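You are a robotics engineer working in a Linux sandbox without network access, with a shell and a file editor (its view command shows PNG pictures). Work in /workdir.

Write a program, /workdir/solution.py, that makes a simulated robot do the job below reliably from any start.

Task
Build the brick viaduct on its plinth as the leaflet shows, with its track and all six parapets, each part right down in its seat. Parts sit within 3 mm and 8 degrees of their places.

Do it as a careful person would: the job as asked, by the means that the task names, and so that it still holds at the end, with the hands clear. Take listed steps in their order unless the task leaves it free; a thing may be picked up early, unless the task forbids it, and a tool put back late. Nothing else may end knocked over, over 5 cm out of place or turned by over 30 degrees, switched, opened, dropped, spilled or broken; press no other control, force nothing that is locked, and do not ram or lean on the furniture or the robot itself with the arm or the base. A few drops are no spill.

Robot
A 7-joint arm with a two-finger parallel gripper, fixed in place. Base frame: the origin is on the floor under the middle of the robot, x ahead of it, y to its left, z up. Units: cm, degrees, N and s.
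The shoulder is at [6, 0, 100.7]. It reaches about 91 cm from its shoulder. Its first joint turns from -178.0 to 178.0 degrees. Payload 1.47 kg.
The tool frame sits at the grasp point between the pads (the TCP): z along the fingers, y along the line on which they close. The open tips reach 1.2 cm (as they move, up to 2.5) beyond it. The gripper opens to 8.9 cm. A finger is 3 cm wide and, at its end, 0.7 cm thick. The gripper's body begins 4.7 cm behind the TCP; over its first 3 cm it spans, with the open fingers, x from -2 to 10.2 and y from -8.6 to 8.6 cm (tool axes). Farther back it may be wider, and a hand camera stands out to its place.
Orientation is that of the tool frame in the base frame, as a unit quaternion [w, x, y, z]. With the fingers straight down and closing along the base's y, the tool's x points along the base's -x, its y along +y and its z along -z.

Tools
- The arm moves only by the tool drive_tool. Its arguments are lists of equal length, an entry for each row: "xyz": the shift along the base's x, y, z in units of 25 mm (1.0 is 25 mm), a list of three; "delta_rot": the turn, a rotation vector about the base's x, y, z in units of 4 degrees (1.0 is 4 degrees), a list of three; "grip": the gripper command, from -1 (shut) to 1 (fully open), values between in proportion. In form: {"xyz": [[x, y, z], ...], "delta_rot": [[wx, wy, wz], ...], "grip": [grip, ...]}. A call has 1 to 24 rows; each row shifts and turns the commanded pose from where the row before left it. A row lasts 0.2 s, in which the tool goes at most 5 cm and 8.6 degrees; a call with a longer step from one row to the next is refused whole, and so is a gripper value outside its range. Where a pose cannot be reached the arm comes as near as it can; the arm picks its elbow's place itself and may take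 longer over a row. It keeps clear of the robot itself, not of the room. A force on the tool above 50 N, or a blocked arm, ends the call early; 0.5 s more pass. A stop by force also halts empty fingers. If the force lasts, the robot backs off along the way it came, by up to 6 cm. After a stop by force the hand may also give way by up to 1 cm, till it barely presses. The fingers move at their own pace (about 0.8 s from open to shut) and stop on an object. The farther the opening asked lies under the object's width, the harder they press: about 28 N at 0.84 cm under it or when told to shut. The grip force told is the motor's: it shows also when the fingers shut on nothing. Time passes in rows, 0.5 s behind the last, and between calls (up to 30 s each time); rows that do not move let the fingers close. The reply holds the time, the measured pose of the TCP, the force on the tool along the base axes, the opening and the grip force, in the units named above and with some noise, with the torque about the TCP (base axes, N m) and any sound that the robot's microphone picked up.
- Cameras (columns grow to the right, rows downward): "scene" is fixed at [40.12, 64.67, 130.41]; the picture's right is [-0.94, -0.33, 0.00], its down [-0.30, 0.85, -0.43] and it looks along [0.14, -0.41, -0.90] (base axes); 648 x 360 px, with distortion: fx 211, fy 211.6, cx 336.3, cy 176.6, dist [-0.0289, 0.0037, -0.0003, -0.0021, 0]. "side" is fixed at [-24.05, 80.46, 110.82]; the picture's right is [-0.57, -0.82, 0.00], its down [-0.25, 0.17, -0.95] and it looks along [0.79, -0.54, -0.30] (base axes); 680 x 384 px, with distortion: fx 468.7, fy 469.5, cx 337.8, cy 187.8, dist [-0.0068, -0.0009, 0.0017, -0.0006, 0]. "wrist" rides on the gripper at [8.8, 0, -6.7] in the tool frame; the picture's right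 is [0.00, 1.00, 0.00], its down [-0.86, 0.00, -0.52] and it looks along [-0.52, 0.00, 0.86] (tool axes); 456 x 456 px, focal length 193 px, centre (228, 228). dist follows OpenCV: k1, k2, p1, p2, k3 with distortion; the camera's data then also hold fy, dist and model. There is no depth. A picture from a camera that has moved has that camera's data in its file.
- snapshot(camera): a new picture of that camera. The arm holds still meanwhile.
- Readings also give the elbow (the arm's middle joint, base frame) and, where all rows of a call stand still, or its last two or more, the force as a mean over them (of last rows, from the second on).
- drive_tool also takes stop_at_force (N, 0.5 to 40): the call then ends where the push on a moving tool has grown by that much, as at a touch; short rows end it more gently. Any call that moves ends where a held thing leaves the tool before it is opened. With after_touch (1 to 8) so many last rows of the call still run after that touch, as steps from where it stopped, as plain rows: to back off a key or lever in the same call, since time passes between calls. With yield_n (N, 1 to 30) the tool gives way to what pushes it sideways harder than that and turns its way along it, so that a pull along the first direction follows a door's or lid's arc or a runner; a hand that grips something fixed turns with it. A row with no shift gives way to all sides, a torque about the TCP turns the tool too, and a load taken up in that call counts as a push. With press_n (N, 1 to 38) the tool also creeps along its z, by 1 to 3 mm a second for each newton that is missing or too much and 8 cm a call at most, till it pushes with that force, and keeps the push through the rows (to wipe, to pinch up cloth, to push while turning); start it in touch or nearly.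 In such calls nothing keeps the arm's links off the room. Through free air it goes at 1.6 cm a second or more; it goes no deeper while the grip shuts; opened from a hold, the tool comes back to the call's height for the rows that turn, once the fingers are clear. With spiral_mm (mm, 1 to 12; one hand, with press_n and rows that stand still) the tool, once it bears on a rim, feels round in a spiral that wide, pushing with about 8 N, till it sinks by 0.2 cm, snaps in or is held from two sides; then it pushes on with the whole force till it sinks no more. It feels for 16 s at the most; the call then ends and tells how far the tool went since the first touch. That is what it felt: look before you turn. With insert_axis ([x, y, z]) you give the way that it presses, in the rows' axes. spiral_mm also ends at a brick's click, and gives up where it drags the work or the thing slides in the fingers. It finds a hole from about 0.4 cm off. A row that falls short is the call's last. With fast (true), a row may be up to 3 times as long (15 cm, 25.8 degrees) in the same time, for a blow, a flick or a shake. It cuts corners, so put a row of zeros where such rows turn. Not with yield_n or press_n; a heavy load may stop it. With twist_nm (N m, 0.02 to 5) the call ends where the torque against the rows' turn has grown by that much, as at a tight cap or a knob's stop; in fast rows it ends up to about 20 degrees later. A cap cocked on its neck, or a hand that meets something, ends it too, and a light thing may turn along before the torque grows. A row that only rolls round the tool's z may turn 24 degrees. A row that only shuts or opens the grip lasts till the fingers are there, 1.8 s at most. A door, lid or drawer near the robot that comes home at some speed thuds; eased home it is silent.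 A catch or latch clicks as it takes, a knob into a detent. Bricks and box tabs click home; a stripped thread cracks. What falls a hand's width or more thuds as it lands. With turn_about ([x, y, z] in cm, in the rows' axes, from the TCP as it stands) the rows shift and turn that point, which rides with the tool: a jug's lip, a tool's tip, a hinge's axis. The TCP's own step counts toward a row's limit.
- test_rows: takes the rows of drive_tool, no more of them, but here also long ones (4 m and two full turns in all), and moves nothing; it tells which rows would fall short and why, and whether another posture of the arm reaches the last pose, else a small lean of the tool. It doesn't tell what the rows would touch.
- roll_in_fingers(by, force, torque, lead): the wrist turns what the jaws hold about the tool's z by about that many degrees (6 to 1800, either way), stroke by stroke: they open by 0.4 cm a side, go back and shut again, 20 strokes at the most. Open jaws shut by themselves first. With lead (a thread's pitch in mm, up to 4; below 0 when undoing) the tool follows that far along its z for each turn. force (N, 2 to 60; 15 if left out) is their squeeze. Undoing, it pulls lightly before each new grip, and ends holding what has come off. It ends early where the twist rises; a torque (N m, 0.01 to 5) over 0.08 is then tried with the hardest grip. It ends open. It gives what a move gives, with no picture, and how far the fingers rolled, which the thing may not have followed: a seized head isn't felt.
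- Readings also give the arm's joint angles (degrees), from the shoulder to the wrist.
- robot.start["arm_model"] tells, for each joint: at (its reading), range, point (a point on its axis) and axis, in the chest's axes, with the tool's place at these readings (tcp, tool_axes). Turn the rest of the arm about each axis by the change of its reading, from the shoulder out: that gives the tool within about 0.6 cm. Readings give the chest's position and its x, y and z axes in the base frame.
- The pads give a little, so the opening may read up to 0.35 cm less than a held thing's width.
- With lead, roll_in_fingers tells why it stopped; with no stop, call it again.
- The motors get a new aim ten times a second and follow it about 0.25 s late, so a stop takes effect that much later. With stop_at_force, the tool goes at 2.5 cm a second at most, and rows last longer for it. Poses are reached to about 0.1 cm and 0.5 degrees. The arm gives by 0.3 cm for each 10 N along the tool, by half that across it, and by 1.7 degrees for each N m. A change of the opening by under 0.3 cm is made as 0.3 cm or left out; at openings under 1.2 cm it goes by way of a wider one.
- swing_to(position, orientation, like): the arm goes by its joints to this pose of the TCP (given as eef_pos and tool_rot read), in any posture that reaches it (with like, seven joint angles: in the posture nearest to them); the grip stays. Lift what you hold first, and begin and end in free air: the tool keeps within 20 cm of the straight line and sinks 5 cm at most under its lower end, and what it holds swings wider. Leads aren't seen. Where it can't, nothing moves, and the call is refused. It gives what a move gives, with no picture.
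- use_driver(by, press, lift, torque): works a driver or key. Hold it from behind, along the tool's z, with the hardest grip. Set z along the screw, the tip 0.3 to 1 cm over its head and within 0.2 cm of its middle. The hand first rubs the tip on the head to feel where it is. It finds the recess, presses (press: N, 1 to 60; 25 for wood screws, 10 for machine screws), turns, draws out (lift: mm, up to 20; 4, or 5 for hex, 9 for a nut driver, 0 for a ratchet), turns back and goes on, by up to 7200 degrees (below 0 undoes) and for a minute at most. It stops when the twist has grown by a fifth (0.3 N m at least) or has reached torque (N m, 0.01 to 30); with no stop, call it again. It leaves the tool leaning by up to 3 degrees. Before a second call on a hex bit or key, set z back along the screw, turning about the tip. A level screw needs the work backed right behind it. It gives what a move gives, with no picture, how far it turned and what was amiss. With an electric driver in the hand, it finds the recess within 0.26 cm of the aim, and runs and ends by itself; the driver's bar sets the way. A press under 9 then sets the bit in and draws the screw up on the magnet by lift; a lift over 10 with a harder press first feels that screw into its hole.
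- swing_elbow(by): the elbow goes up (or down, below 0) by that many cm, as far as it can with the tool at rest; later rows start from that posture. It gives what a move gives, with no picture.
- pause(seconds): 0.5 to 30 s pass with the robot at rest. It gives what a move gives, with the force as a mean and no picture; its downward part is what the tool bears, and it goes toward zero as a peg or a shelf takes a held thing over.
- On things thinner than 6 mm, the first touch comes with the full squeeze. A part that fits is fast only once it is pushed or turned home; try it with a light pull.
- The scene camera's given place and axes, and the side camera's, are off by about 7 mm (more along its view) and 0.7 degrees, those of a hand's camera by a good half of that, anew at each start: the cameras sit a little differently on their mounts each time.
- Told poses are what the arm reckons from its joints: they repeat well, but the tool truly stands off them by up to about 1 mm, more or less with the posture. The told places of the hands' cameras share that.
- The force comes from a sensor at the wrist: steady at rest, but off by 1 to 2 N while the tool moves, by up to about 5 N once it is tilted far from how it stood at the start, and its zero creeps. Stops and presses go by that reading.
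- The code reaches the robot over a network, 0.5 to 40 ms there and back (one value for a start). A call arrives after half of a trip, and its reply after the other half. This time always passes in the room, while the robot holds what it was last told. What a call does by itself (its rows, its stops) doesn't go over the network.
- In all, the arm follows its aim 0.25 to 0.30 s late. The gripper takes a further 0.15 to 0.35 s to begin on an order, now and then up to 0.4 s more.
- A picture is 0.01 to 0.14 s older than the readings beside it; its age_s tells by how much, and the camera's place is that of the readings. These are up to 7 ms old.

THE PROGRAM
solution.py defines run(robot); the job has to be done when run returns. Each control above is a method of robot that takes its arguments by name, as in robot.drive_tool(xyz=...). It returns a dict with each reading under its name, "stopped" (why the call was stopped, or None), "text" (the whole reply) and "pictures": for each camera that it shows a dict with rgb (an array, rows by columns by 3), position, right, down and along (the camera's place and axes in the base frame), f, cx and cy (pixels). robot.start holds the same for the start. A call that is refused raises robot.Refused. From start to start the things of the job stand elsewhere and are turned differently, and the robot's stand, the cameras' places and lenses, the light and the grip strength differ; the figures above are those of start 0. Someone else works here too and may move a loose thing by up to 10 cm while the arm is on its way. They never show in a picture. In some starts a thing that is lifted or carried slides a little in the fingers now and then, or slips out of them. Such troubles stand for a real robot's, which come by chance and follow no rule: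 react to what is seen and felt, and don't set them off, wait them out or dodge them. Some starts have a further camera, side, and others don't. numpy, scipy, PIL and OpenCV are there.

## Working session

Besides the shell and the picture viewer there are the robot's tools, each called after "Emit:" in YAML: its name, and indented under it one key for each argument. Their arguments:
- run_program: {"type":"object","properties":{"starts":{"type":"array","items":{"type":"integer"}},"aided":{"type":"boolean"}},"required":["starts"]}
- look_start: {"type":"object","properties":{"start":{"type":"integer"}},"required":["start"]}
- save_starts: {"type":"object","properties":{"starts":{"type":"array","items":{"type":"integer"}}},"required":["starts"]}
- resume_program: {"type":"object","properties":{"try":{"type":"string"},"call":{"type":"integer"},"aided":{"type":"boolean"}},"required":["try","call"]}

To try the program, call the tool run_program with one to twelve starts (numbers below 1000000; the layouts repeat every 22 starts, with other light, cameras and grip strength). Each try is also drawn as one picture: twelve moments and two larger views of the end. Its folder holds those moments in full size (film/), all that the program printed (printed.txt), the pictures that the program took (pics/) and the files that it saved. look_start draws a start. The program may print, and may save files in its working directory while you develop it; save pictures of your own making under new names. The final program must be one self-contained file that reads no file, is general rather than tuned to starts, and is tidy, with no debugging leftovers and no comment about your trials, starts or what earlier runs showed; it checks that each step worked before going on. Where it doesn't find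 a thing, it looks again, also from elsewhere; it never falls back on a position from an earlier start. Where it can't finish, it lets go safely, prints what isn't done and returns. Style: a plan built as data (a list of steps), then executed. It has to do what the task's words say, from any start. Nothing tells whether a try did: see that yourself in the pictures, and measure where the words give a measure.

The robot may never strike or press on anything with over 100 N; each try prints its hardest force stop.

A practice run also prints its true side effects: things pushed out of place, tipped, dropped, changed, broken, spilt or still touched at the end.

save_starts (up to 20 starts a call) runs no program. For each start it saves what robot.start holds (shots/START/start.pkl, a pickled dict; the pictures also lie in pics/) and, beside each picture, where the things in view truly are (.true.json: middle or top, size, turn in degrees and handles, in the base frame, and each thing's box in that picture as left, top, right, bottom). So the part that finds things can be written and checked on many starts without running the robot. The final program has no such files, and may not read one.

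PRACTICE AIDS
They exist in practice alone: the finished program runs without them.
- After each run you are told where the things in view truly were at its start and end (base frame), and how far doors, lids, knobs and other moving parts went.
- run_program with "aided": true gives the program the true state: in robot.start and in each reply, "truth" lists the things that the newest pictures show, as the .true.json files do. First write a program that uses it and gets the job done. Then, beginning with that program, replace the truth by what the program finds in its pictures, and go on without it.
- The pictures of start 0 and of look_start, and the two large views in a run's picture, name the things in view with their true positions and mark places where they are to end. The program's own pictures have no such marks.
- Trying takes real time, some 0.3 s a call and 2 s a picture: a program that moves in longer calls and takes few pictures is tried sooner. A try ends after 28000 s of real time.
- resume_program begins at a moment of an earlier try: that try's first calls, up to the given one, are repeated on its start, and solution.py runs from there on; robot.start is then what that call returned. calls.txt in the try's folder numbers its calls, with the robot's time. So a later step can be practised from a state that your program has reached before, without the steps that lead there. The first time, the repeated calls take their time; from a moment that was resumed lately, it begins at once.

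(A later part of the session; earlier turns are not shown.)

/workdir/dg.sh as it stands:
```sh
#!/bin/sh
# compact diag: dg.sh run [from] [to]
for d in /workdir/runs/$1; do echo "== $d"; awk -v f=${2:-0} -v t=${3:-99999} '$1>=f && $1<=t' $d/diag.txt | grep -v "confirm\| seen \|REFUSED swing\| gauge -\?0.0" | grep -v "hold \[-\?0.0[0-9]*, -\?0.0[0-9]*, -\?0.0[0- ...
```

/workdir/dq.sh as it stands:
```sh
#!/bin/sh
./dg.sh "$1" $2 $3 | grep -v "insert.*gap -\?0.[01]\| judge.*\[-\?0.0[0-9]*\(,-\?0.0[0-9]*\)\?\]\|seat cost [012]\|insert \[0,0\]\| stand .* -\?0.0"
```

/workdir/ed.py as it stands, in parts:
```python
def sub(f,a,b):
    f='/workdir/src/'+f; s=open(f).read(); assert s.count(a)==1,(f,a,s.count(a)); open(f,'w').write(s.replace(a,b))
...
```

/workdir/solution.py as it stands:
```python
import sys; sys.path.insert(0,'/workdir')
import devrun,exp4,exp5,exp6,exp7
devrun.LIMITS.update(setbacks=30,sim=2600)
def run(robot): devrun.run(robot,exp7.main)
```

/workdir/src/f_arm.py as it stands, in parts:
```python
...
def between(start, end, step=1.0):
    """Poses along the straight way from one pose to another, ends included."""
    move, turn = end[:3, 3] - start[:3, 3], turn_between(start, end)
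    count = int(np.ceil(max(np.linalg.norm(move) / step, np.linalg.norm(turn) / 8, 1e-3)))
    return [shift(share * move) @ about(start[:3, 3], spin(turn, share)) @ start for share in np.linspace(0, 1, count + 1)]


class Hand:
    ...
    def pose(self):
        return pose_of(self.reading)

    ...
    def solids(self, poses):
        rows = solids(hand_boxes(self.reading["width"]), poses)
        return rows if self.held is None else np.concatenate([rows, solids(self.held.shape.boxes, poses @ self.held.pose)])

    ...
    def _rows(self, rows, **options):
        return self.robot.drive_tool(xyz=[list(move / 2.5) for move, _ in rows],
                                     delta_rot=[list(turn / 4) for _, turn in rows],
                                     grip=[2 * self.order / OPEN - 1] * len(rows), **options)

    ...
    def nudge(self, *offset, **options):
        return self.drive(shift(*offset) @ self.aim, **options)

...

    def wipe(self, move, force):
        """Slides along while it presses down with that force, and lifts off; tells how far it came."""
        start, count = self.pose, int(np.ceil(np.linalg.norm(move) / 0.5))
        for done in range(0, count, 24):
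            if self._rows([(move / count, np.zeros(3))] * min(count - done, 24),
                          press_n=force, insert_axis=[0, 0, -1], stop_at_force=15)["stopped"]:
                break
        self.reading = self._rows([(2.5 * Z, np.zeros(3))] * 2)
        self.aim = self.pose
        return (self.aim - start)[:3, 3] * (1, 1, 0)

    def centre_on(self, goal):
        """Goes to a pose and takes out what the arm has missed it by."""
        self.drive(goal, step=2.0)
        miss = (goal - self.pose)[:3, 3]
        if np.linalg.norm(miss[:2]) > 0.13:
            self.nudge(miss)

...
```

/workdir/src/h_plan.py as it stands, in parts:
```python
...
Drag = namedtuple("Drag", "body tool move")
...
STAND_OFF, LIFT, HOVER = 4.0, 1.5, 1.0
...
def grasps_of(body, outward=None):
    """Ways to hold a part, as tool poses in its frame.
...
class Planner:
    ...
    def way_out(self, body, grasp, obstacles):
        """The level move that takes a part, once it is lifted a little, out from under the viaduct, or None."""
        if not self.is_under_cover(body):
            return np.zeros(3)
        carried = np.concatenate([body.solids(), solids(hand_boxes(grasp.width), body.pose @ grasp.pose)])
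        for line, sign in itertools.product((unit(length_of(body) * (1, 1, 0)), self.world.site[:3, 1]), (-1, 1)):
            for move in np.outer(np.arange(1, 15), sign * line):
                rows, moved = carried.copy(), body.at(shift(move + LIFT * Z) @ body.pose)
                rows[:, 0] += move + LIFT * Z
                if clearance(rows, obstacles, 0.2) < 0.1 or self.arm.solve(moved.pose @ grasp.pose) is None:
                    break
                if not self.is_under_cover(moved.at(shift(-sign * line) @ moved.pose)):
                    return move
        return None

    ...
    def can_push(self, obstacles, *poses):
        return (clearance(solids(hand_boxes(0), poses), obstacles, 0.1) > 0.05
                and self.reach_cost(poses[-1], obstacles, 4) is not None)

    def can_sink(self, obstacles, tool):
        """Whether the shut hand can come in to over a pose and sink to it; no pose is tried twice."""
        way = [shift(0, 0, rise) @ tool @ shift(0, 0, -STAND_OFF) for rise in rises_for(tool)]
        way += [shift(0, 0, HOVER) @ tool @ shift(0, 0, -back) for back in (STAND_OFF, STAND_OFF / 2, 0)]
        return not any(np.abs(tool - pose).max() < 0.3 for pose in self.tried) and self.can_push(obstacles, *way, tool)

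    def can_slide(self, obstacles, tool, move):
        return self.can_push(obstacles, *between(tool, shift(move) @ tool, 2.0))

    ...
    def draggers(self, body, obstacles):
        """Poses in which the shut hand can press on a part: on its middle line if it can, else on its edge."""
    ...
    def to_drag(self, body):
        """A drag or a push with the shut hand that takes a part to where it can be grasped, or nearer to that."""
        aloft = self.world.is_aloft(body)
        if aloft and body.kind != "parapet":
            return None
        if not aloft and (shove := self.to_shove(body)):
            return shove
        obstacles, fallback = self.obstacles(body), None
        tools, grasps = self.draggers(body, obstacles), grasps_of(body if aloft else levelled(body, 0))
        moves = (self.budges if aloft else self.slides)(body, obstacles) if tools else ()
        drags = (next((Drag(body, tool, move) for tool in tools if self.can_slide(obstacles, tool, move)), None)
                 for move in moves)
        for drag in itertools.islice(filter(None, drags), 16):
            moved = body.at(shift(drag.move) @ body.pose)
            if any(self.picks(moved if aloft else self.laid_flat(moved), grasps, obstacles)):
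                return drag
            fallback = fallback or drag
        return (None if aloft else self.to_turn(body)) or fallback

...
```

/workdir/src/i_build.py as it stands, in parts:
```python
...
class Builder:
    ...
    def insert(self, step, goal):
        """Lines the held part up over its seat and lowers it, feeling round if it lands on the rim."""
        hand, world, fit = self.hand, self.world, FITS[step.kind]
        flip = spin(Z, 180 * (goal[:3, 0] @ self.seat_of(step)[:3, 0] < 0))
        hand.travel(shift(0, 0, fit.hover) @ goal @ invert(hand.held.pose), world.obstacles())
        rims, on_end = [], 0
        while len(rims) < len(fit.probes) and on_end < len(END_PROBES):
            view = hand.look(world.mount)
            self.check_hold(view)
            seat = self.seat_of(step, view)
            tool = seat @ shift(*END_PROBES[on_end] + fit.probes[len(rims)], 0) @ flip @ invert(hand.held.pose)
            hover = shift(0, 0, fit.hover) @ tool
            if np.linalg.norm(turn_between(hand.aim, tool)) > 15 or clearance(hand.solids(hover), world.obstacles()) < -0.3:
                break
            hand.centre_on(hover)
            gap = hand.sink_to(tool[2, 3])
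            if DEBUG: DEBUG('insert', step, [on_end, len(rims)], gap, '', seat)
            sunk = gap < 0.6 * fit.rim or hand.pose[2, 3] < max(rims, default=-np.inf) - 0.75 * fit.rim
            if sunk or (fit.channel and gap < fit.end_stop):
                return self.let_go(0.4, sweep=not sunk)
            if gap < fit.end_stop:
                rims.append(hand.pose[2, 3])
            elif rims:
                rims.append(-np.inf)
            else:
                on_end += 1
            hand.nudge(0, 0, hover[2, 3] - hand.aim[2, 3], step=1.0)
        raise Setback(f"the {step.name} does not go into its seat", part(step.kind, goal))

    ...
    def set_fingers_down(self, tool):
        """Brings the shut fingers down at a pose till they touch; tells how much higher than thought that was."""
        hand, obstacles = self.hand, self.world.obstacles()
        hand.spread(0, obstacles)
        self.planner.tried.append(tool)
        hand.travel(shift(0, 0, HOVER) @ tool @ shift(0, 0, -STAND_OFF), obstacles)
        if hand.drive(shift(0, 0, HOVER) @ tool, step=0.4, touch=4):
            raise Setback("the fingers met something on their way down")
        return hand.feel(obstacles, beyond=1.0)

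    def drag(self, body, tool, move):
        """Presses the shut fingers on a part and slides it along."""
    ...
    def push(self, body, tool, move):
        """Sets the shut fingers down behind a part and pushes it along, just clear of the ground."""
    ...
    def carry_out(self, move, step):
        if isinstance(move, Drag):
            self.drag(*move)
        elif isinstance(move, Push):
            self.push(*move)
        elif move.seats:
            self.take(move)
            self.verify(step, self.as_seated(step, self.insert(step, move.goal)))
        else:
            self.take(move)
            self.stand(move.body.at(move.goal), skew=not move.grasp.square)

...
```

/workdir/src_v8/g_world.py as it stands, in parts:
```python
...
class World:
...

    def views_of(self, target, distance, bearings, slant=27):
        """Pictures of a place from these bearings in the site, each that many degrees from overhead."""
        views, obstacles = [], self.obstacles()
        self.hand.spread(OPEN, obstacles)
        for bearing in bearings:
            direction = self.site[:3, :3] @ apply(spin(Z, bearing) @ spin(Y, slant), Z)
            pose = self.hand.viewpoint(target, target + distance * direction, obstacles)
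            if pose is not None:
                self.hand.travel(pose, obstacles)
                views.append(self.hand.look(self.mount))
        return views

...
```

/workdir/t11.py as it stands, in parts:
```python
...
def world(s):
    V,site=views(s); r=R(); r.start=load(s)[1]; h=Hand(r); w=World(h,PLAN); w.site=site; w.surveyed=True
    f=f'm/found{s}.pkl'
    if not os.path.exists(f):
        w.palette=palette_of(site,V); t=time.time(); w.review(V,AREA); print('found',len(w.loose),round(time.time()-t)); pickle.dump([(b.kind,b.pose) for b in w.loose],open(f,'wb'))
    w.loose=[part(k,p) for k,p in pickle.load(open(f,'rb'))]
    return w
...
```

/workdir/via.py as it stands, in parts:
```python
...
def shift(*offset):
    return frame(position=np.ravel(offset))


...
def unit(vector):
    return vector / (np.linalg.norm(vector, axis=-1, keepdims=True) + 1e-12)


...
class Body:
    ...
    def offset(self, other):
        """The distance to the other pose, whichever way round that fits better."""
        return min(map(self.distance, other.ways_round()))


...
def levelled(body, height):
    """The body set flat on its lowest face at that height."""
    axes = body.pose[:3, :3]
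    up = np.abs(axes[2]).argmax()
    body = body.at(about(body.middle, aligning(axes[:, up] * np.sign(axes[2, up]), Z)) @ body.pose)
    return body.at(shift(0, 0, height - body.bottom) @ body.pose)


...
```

View /workdir/v/m.png

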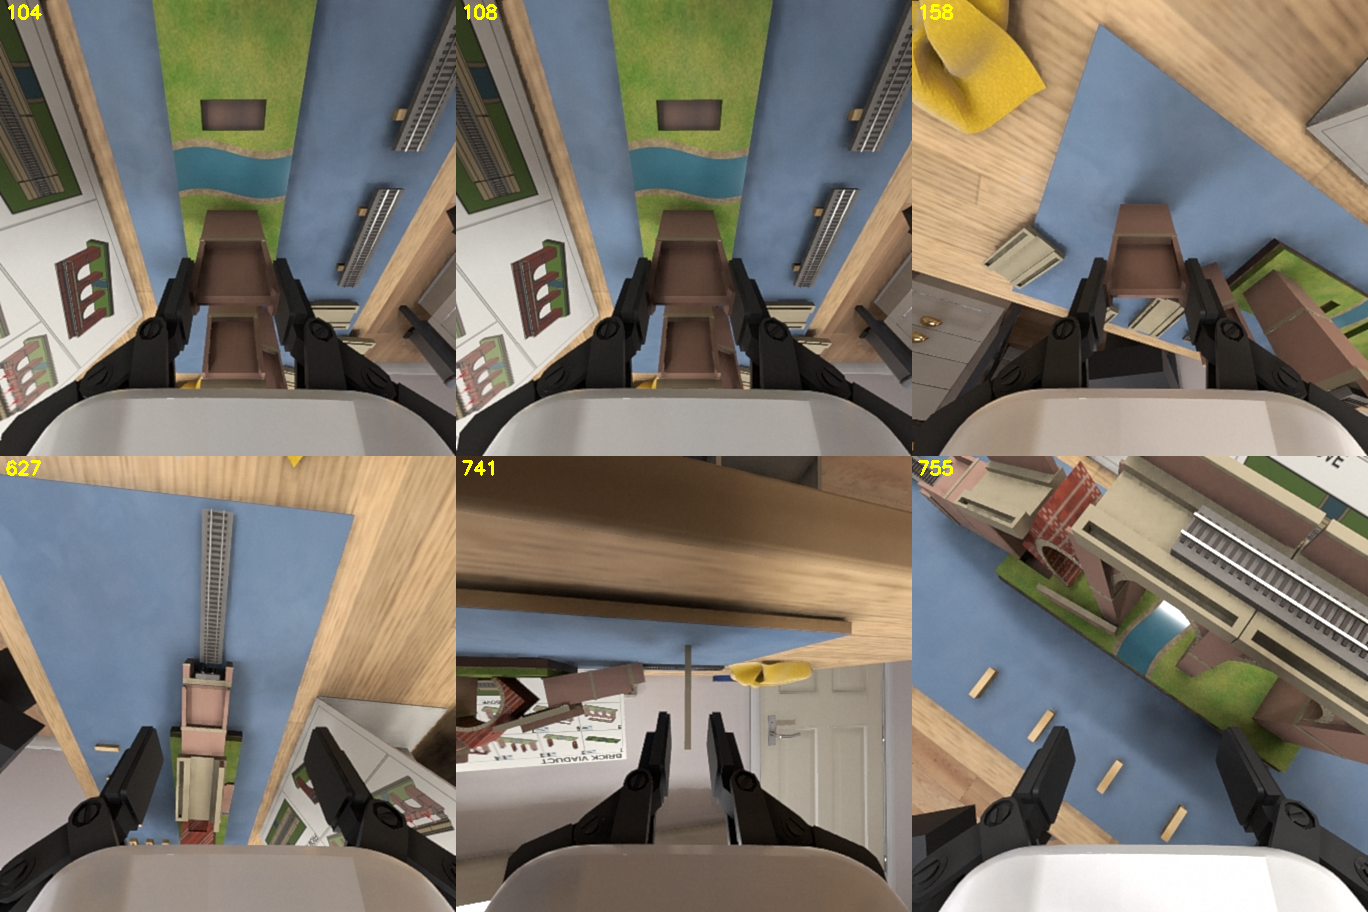

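```bash
cd /workdir && for s in 122 201 17; do ./dq.sh 034_start$s | grep -v "judge\|hold\|seat cost [67]\|t0>0 sq1\|DROP\|gauge\|stand" | cut -c1-110 | head -40; done
```

```text
== /workdir/runs/034_start122
 194 359 sight [0.08,-0.04,-0.0] 0.03 
 194 359 !! the arch is not where it was
 380 647 !! the parapet has left the fingers
 435 744 !! the parapet has left the fingers
 506 851 P par(-10.9,3.83,3.05 y173 t0) drag [-17.4,4.7] t18
 524 894 P par(-1.7,3.45,3.05 y-1 t0) drag [-13.0,3.5] t18
 593 1025 P par(-12.5,8.38,0.29 y2 t90) par(-33.00,0.50,4.39 y-150 t90) cost 9.1 w1.7 o3.5 t32>58 sq1
 603 1041 !! the fingers missed the parapet
 637 1099 P par(-3.2,6.65,0.29 y1 t90) drag [3.2,3.2] t10
 678 1179 P par(-3.2,6.46,0.29 y1 t90) drag [6.5,3.7] t10
 717 1257 P par(-3.2,6.23,0.29 y1 t90) drag [4.2,4.2] t10
 753 1328 P par(-3.2,6.11,0.29 y-0 t90) drag [4.2,4.2] t10
 793 1403 P par(-3.2,6.11,0.29 y-0 t90) drag [4.2,4.2] t10
 832 1480 P par(-3.2,6.09,0.29 y0 t90) drag [2.3,3.9] t10
 875 1564 P par(-3.2,6.10,0.29 y-0 t90) drag [4.2,4.2] t10
 914 1639 P par(-3.2,6.09,0.29 y-0 t90) drag [2.3,3.9] t10
 957 1729 P par(-3.2,6.13,0.29 y-0 t90) None
 957 1729 !! the parapet can be neither grasped nor pushed
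 986 1791 P par(45.0,-5.39,-0.91 y109 t90) drag [3.5,-13.0] t27
1005 1836 P par(48.6,-17.38,-0.91 y109 t90) drag [-4.4,-1.5] t18
1041 1909 P par(-3.2,6.10,0.29 y-0 t90) None
1041 1909 !! the parapet can be neither grasped nor pushed
1070 1959 P par(-12.6,8.59,0.29 y-8 t90) par(-33.00,0.50,4.39 y-150 t90) cost 9.7 w1.7 o3.5 t32>58 sq1
1115 2040 !! the parapet has left the fingers
1188 2157 P par(-11.3,-8.13,0.29 y25 t90) par(-33.00,0.50,4.39 y-150 t90) cost 8.5 w1.7 o3.5 t32>58 sq1
1257 2271 P par(46.2,-18.02,-0.91 y97 t90) par(-36.00,-4.50,4.39 y150 t90) cost 8.9 w1.7 o3.5 t32>58 sq1
1333 2397 P par(-3.2,6.12,0.29 y0 t90) drag [-24.0,0.0] t10
1364 2456 P par(-23.7,5.71,0.29 y-0 t90) par(-33.00,0.50,4.39 y-60 t90) cost 8.0 w1.7 o3.5 t20>70 sq1
1409 2522 !! the parapet has left the fingers
1423 2544 P par(8.9,-3.58,3.05 y173 t0) drag [-1.6,-5.8] t38
== /workdir/runs/034_start201
 123 239 insert [0,1] gap 0.75 seat [0.0,-0.01]
 128 243 insert [0,2] gap 0.67 seat [-0.02,-0.0]
 133 247 insert [0,3] gap 0.77 seat [0.0,-0.02]
 138 251 insert [0,4] gap 0.76 seat [0.0,-0.02]
 143 256 insert [0,5] gap 0.76 seat [0.0,-0.03]
 352 576 P tra(-8.4,-15.48,1.08 y-0 t0) seat cost 3.8 w2.5 o4.3 t10>10 sq1
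 394 643 !! the parapet has left the fingers
 466 766 !! the parapet has left the fingers
 558 902 P par(44.9,-15.70,-0.35 y67 t0) seat cost 3.8 w0.6 o2.4 t20>20 sq1
 575 935 !! the parapet has left the fingers
 589 957 P par(-9.8,-3.56,3.05 y-3 t0) drag [0.0,-6.0] t10
 662 1084 P par(-9.8,-4.46,2.49 y-3 t90) drag [-16.5,-0.0] t38
 663 1089 !! there is no free way
 724 1176 P par(-9.8,-4.46,2.49 y-3 t90) drag [-19.5,-0.0] t38
 746 1219 P par(-19.8,-4.07,1.75 y1 t90) par(-36.00,-2.00,4.39 y90 t90) cost 8.8 w1.7 o3.5 t40>70 sq1
 776 1260 P par(-36.0,-1.98,4.39 y-118 t90) par(-36.00,5.50,0.85 y120 t0) cost 4.6 w0.6 o2.4 t46>44 sq1
 843 1360 P par(-10.5,9.46,0.29 y122 t90) par(-36.00,5.50,0.29 y122 t90) cost 20.3 w1.7 o3.5 t10>10 sq1
 873 1410 P par(-36.0,5.58,0.29 y122 t90) par(-36.00,5.50,4.39 y120 t90) cost 8.0 w1.7 o3.5 t20>70 sq1
 920 1474 !! the parapet has left the fingers
 985 1580 P par(-0.6,-3.32,2.49 y1 t90) drag [-3.7,-6.5] t27
1015 1643 P par(-0.6,-3.30,2.49 y1 t90) drag [-3.7,-6.5] t10
1045 1704 P par(-0.8,-3.43,2.49 y1 t90) drag [6.4,-6.4] t38
1076 1773 !! the right track is not right in its seat
1087 1791 P tra(6.7,0.17,13.56 y-0 t12) None
1087 1791 !! the track can be neither grasped nor pushed
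1157 1902 P par(0.7,-6.89,0.29 y2 t90) drag [1.5,-2.6] t10
1178 1938 P par(2.1,-9.23,0.29 y2 t90) drag [-28.5,-0.0] t0
1210 1996 P par(-22.2,-7.69,0.29 y-0 t90) par(-36.00,-2.00,4.39 y90 t90) cost 8.4 w1.7 o3.5 t32>58 sq1
1241 2036 P par(-36.0,-2.02,4.39 y40 t90) par(-36.00,5.50,0.85 y90 t0) cost 4.6 w0.6 o2.4 t46>44 sq1
1309 2141 P par(2.1,5.82,0.80 y-2 t27) drag [10.1,2.7] t10
1359 2232 P par(4.6,6.48,0.85 y-3 t0) drag [2.3,3.9] t18
1393 2300 P par(4.6,7.83,0.29 y-4 t90) drag [3.9,2.2] t10
1418 2353 P par(7.7,9.67,0.29 y-4 t90) par(-36.00,-2.00,4.39 y60 t90) cost 9.1 w1.7 o2.4 t32>58 sq1
1450 2407 P par(-35.9,-2.15,4.39 y-12 t90) par(-36.00,5.50,0.85 y90 t0) cost 4.7 w0.6 o2.4 t46>44 sq1
1497 2479 insert [0,1] gap 0.43 seat [0.07,0.11]
1532 2520 !! the viaduct is built
== /workdir/runs/034_start17
 112 213 insert [0,1] gap 0.63 seat [-0.04,-0.01]
 117 218 insert [0,2] gap 0.62 seat [-0.03,-0.0]
 152 263 insert [0,1] gap 0.68 seat [-0.02,0.0]
 236 388 P arc(43.7,9.32,1.75 y174 t9) arc(-36.00,0.50,2.40 y-60 t0) cost 3.7 w4.0 o5.8 t37>46 sq1
 436 714 !! the parapet has left the fingers
 507 839 !! the parapet has left the fingers
 618 1014 P par(-7.7,3.64,3.05 y-1 t0) drag [-4.2,4.2] t18
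 642 1068 MISSING ['parapet']
 667 1117 P par(-7.9,4.66,2.49 y-1 t90) drag [-19.5,0.0] t18
 724 1229 MISSING ['parapet']
 724 1229 P par(-12.7,10.21,0.29 y41 t90) par(-36.00,-4.50,4.39 y150 t90) cost 8.0 w1.7 o3.5 t20>70 sq1
 756 1288 MISSING ['parapet']
 779 1333 !! the parapet has left the fingers
 793 1349 MISSING ['parapet']
 833 1423 P par(-4.2,-8.01,0.29 y164 t90) par(-36.00,-4.50,4.39 y-120 t90) cost 9.5 w1.7 o2.4 t32>58 sq1
 847 1444 STOP stopped in row 6: the held thing left the tool; the commanded pose is now the measured one
 847 1444 !! the parapet has left the fingers
 862 1461 P par(-2.9,-8.49,0.29 y154 t90) par(-36.00,-4.50,4.39 y-120 t90) cost 8.3 w1.7 o3.5 t32>58 sq1
 879 1495 STOP stopped in row 12: the held thing left the tool; the commanded pose is now the measured one
 879 1495 !! the parapet has left the fingers
 890 1515 P par(1.8,3.69,3.05 y-3 t0) drag [-14.5,3.9] t18
 969 1661 P par(-40.0,-1.96,0.29 y148 t90) par(-36.00,-4.50,4.39 y30 t90) cost 7.9 w1.7 o3.5 t20>70 sq1
1029 1761 P par(0.2,7.03,0.85 y10 t0) drag [3.2,3.2] t18
1049 1809 P par(0.1,8.15,0.29 y10 t90) drag [0.0,1.5] t10
1076 1862 P par(0.1,9.50,0.29 y11 t90) par(-36.00,-4.50,4.39 y-150 t90) cost 8.3 w1.7 o2.4 t20>70 sq1
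1112 1923 P par(-36.1,-4.53,4.39 y125 t90) par(-36.00,-4.50,0.85 y-30 t0) cost 4.7 w0.6 o2.4 t46>44 sq1
1153 1993 !! the parapet has left the fingers
1241 2132 P par(10.4,-6.35,0.29 y-4 t90) drag [0.0,-3.0] t38
1267 2183 P par(10.5,-8.79,0.29 y-4 t90) drag [1.3,-0.7] t0
1293 2227 P par(11.5,-9.33,0.29 y-4 t90) par(-36.00,-4.50,4.39 y180 t90) cost 8.6 w1.7 o2.4 t32>58 sq1
1375 2366 insert [0,1] gap 0.39 seat [0.01,0.08]
1380 2372 insert [0,2] gap 0.35 seat [0.02,0.08]
1385 2377 insert [0,3] gap 0.73 seat [0.05,-0.01]
1390 2383 insert [0,4] gap 0.23 seat [0.02,-0.04]
1422 2426 !! the viaduct is built
```

```bash
cd /workdir && python - <<'E'
from ed import *
between('f_arm.py','    def wipe(self, move, force):','    def centre_on(self, goal):','''    def wipe(self, move, force):
        """Slides along while it presses down with that force, till the ground gives way; tells how far it came."""
        start, count = self.pose, int(np.ceil(np.linalg.norm(move) / 0.5))
        for done in range(0, count, 6):
            self.reading = self._rows([(move / count, np.zeros(3))] * min(count - done, 6),
                                      press_n=force, insert_axis=[0, 0, -1], stop_at_force=15)
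            if self.reading["stopped"] or self.pose[2, 3] < start[2, 3] - 0.6:
                break
        self.reading = self._rows([(LIFT * Z, np.zeros(3)), (-2.0 * start[:3, 2], np.zeros(3))])
        self.aim = self.pose
        return (self.aim @ shift(0, 0, 2.0) - start)[:3, 3] * (1, 1, 0)

'''.replace('LIFT * Z','1.0 * Z'))
sub('h_plan.py','''        tools, grasps = self.draggers(body, obstacles), grasps_of(body if aloft else levelled(body, 0))
        moves = (self.budges if aloft else self.slides)(body, obstacles) if tools else ()
        drags = (next((Drag(body, tool, move) for tool in tools if self.can_slide(obstacles, tool, move)), None)
                 for move in moves)
''','''        shunned = obstacles if aloft else np.concatenate([obstacles, self.world.berth()])
        tools, grasps = self.draggers(body, shunned), grasps_of(body if aloft else levelled(body, 0))
        in_vain = [drag.move for drag in self.tried if drag.body.kind == body.kind and drag.body.offset(body) < 0.8]
        moves = (self.budges if aloft else self.slides)(body, obstacles) if tools else ()
        drags = (next((Drag(body, tool, move) for tool in tools if self.can_slide(shunned, tool, move)), None)
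                 for move in moves if aloft or sum(unit(move) @ unit(other) > 0.8 for other in in_vain) < 2)
''')
sub('h_plan.py','return not any(np.abs(tool - pose).max() < 0.3 for pose in self.tried) and self.can_push(obstacles, *way, tool)',
 'return all(np.abs(tool - move.tool).max() > 0.3 for move in self.tried) and self.can_push(obstacles, *way, tool)')
sub('g_world.py','''    def views_of(self, target,''','''    def berth(self):
        """The seated parts with a margin round and over them, for a hand that may stray or sink."""
        return np.concatenate([np.empty((0, 5, 3))] + [
            solids(body.shape.boxes + [(-0.4, -0.4, -0.4), (0.4, 0.4, 1.0)], body.pose) for body in self.seated.values()])

    def views_of(self, target,''')
sub('i_build.py','''        self.planner.tried.append(tool)
''','')
sub('i_build.py','''        if isinstance(move, Drag):
            self.drag(*move)
        elif isinstance(move, Push):
            self.push(*move)
''','''        if isinstance(move, (Drag, Push)):
            self.planner.tried.append(move)
            (self.drag if isinstance(move, Drag) else self.push)(*move)
''')
sub('i_build.py','''        rims, on_end = [], 0
''','''        rims, on_end, height = [], 0, fit.hover
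''')
sub('i_build.py','''            hover = shift(0, 0, fit.hover) @ tool
''','''            hover = shift(0, 0, height) @ tool
''')
sub('i_build.py','''            hand.nudge(0, 0, hover[2, 3] - hand.aim[2, 3], step=1.0)
''','''            height = max(height, min(gap + min(fit.rim, 0.8) + 0.4, fit.hover + 2))
            hand.nudge(0, 0, tool[2, 3] + height - hand.aim[2, 3], step=1.0)
''')
E
sh mk.sh; python q16.py 034_start6 613; python q16.py 034_start122 506 524 637 1423;  python q16.py 034_start201 589 662 985 1309 1359; python q16.py 034_start17 618 667 890 1029 1241
```

```text
near left parapet ['par(-1.69,3.73,3.05 y-0 t0)']
 -> None
near left parapet ['par(-10.91,3.83,3.05 y173 t0)', 'par(-1.76,3.45,3.05 y-1 t0)']
 -> None
near left parapet ['par(-1.76,3.45,3.05 y-1 t0)', 'par(-12.60,8.37,0.29 y2 t90)']
 -> None
near left parapet ['par(-12.59,8.60,0.29 y-8 t90)', 'par(-3.27,6.65,0.29 y1 t90)']
 -> par(-3.27,6.65,0.29 y1 t90) drag [3.2 3.2] t10
near right parapet ['par(8.91,-3.58,3.05 y173 t0)']
 -> par(8.91,-3.58,3.05 y173 t0) drag [ 0. -6.] t37
near left parapet ['par(-10.60,9.45,0.29 y122 t90)', 'par(-9.84,-3.56,3.05 y-3 t0)']
 -> par(-9.84,-3.56,3.05 y-3 t0) drag [ 0. -6.] t10
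near left parapet ['par(-10.60,9.45,0.29 y122 t90)', 'par(-9.85,-4.46,2.49 y-3 t90)']
 -> par(-9.85,-4.46,2.49 y-3 t90) drag [ 5.3 -5.3] t18
near middle parapet ['par(2.08,5.97,0.85 y-3 t180)', 'par(-0.65,-3.32,2.49 y1 t90)']
 -> par(-0.65,-3.32,2.49 y1 t90) drag [ 6.4 -6.4] t26
near right parapet ['par(2.11,5.82,0.80 y-2 t27)']
 -> par(2.11,5.82,0.80 y-2 t27) drag [-1.4  0.4] t10
near right parapet ['par(4.66,6.48,0.85 y-3 t0)']
 -> par(4.66,6.48,0.85 y-3 t0) drag [-6.5  3.7] t27
near middle parapet ['par(-5.34,15.83,-0.34 y3 t31)', 'par(-7.79,3.64,3.05 y-1 t0)']
 -> None
near middle parapet ['par(-7.97,4.66,2.49 y-1 t90)', 'par(-7.73,15.61,-0.35 y2 t0)']
 -> par(-7.97,4.66,2.49 y-1 t90) drag [-18.   0.] t26
near middle parapet ['par(1.80,3.69,3.05 y-3 t0)']
 -> None
near right parapet ['par(0.25,7.03,0.85 y10 t0)']
 -> par(0.25,7.03,0.85 y10 t0) drag [0. 3.] t18
near right parapet ['par(10.40,-6.35,0.29 y-4 t90)']
 -> par(10.40,-6.35,0.29 y-4 t90) drag [ 0. -3.] t37
```

```bash
cd /workdir && ls && cat mk.sh mkfinal.sh mkdev.sh && wc -l src/*.py && grep -n "berth" src/*.py
```

```text
__pycache__
baseline_030.py
big.py
cal.pkl
col.pkl
dev.py
devrun.py
dg.sh
dq.sh
ed.py
exp1.py
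exp2.py
exp3.py
exp4.py
exp5.py
exp6.py
exp7.py
kin.py
lay.py
m
m1.py
m2.py
m3.py
meas.py
mk.sh
mkdev.sh
mkfinal.sh
mont.py
n
o1.txt
o2.txt
pics
prof
q1.py
q10.py
q11.py
q12.py
q13.py
q14.py
q15.py
q16.py
q17.py
q18.py
q19.py
q2.py
q20.py
q21.py
q22.py
q23.py
q24.py
q25.py
q26.py
q27.py
q28.py
q3.py
q4.py
q5.py
q6.py
q7.py
q8.py
q9.py
reg.py
rr.py
runs
sh.py
shots
solution.py
src
src_v1
src_v2
src_v3
src_v4
src_v5
src_v6
src_v7
src_v8
start0
t1.py
t10.py
t11.py
t12.py
t13.py
t14.py
t2.py
t3.py
t4.py
t5.py
t6.py
t7.py
t8.py
t9.py
tr.py
v
via.py
cat /workdir/src/[a-z]_*.py > /workdir/via.py
sh /workdir/mk.sh; grep -v "if DEBUG:\|^DEBUG=None" /workdir/via.py > /workdir/solution.py; python -m py_compile /workdir/solution.py; grep -c DEBUG /workdir/solution.py; wc -l /workdir/solution.py
# mkdev.sh [setbacks sim [exp-call]]
sh /workdir/mk.sh; cat > /workdir/solution.py <<F
import sys; sys.path.insert(0,'/workdir')
import devrun,exp4,exp5,exp6,exp7
devrun.LIMITS.update(setbacks=${1:-30},sim=${2:-3500})
def run(robot): devrun.run(robot,${3:-None})
F
   133 src/a_geom.py
   169 src/b_kit.py
    36 src/c_hand.py
   242 src/d_view.py
   345 src/e_find.py
   268 src/f_arm.py
   194 src/g_world.py
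   537 src/h_plan.py
   443 src/i_build.py
  2367 total
src/g_world.py:52:    def berth(self):
src/h_plan.py:478:        shunned = obstacles if aloft else np.concatenate([obstacles, self.world.berth()])
```

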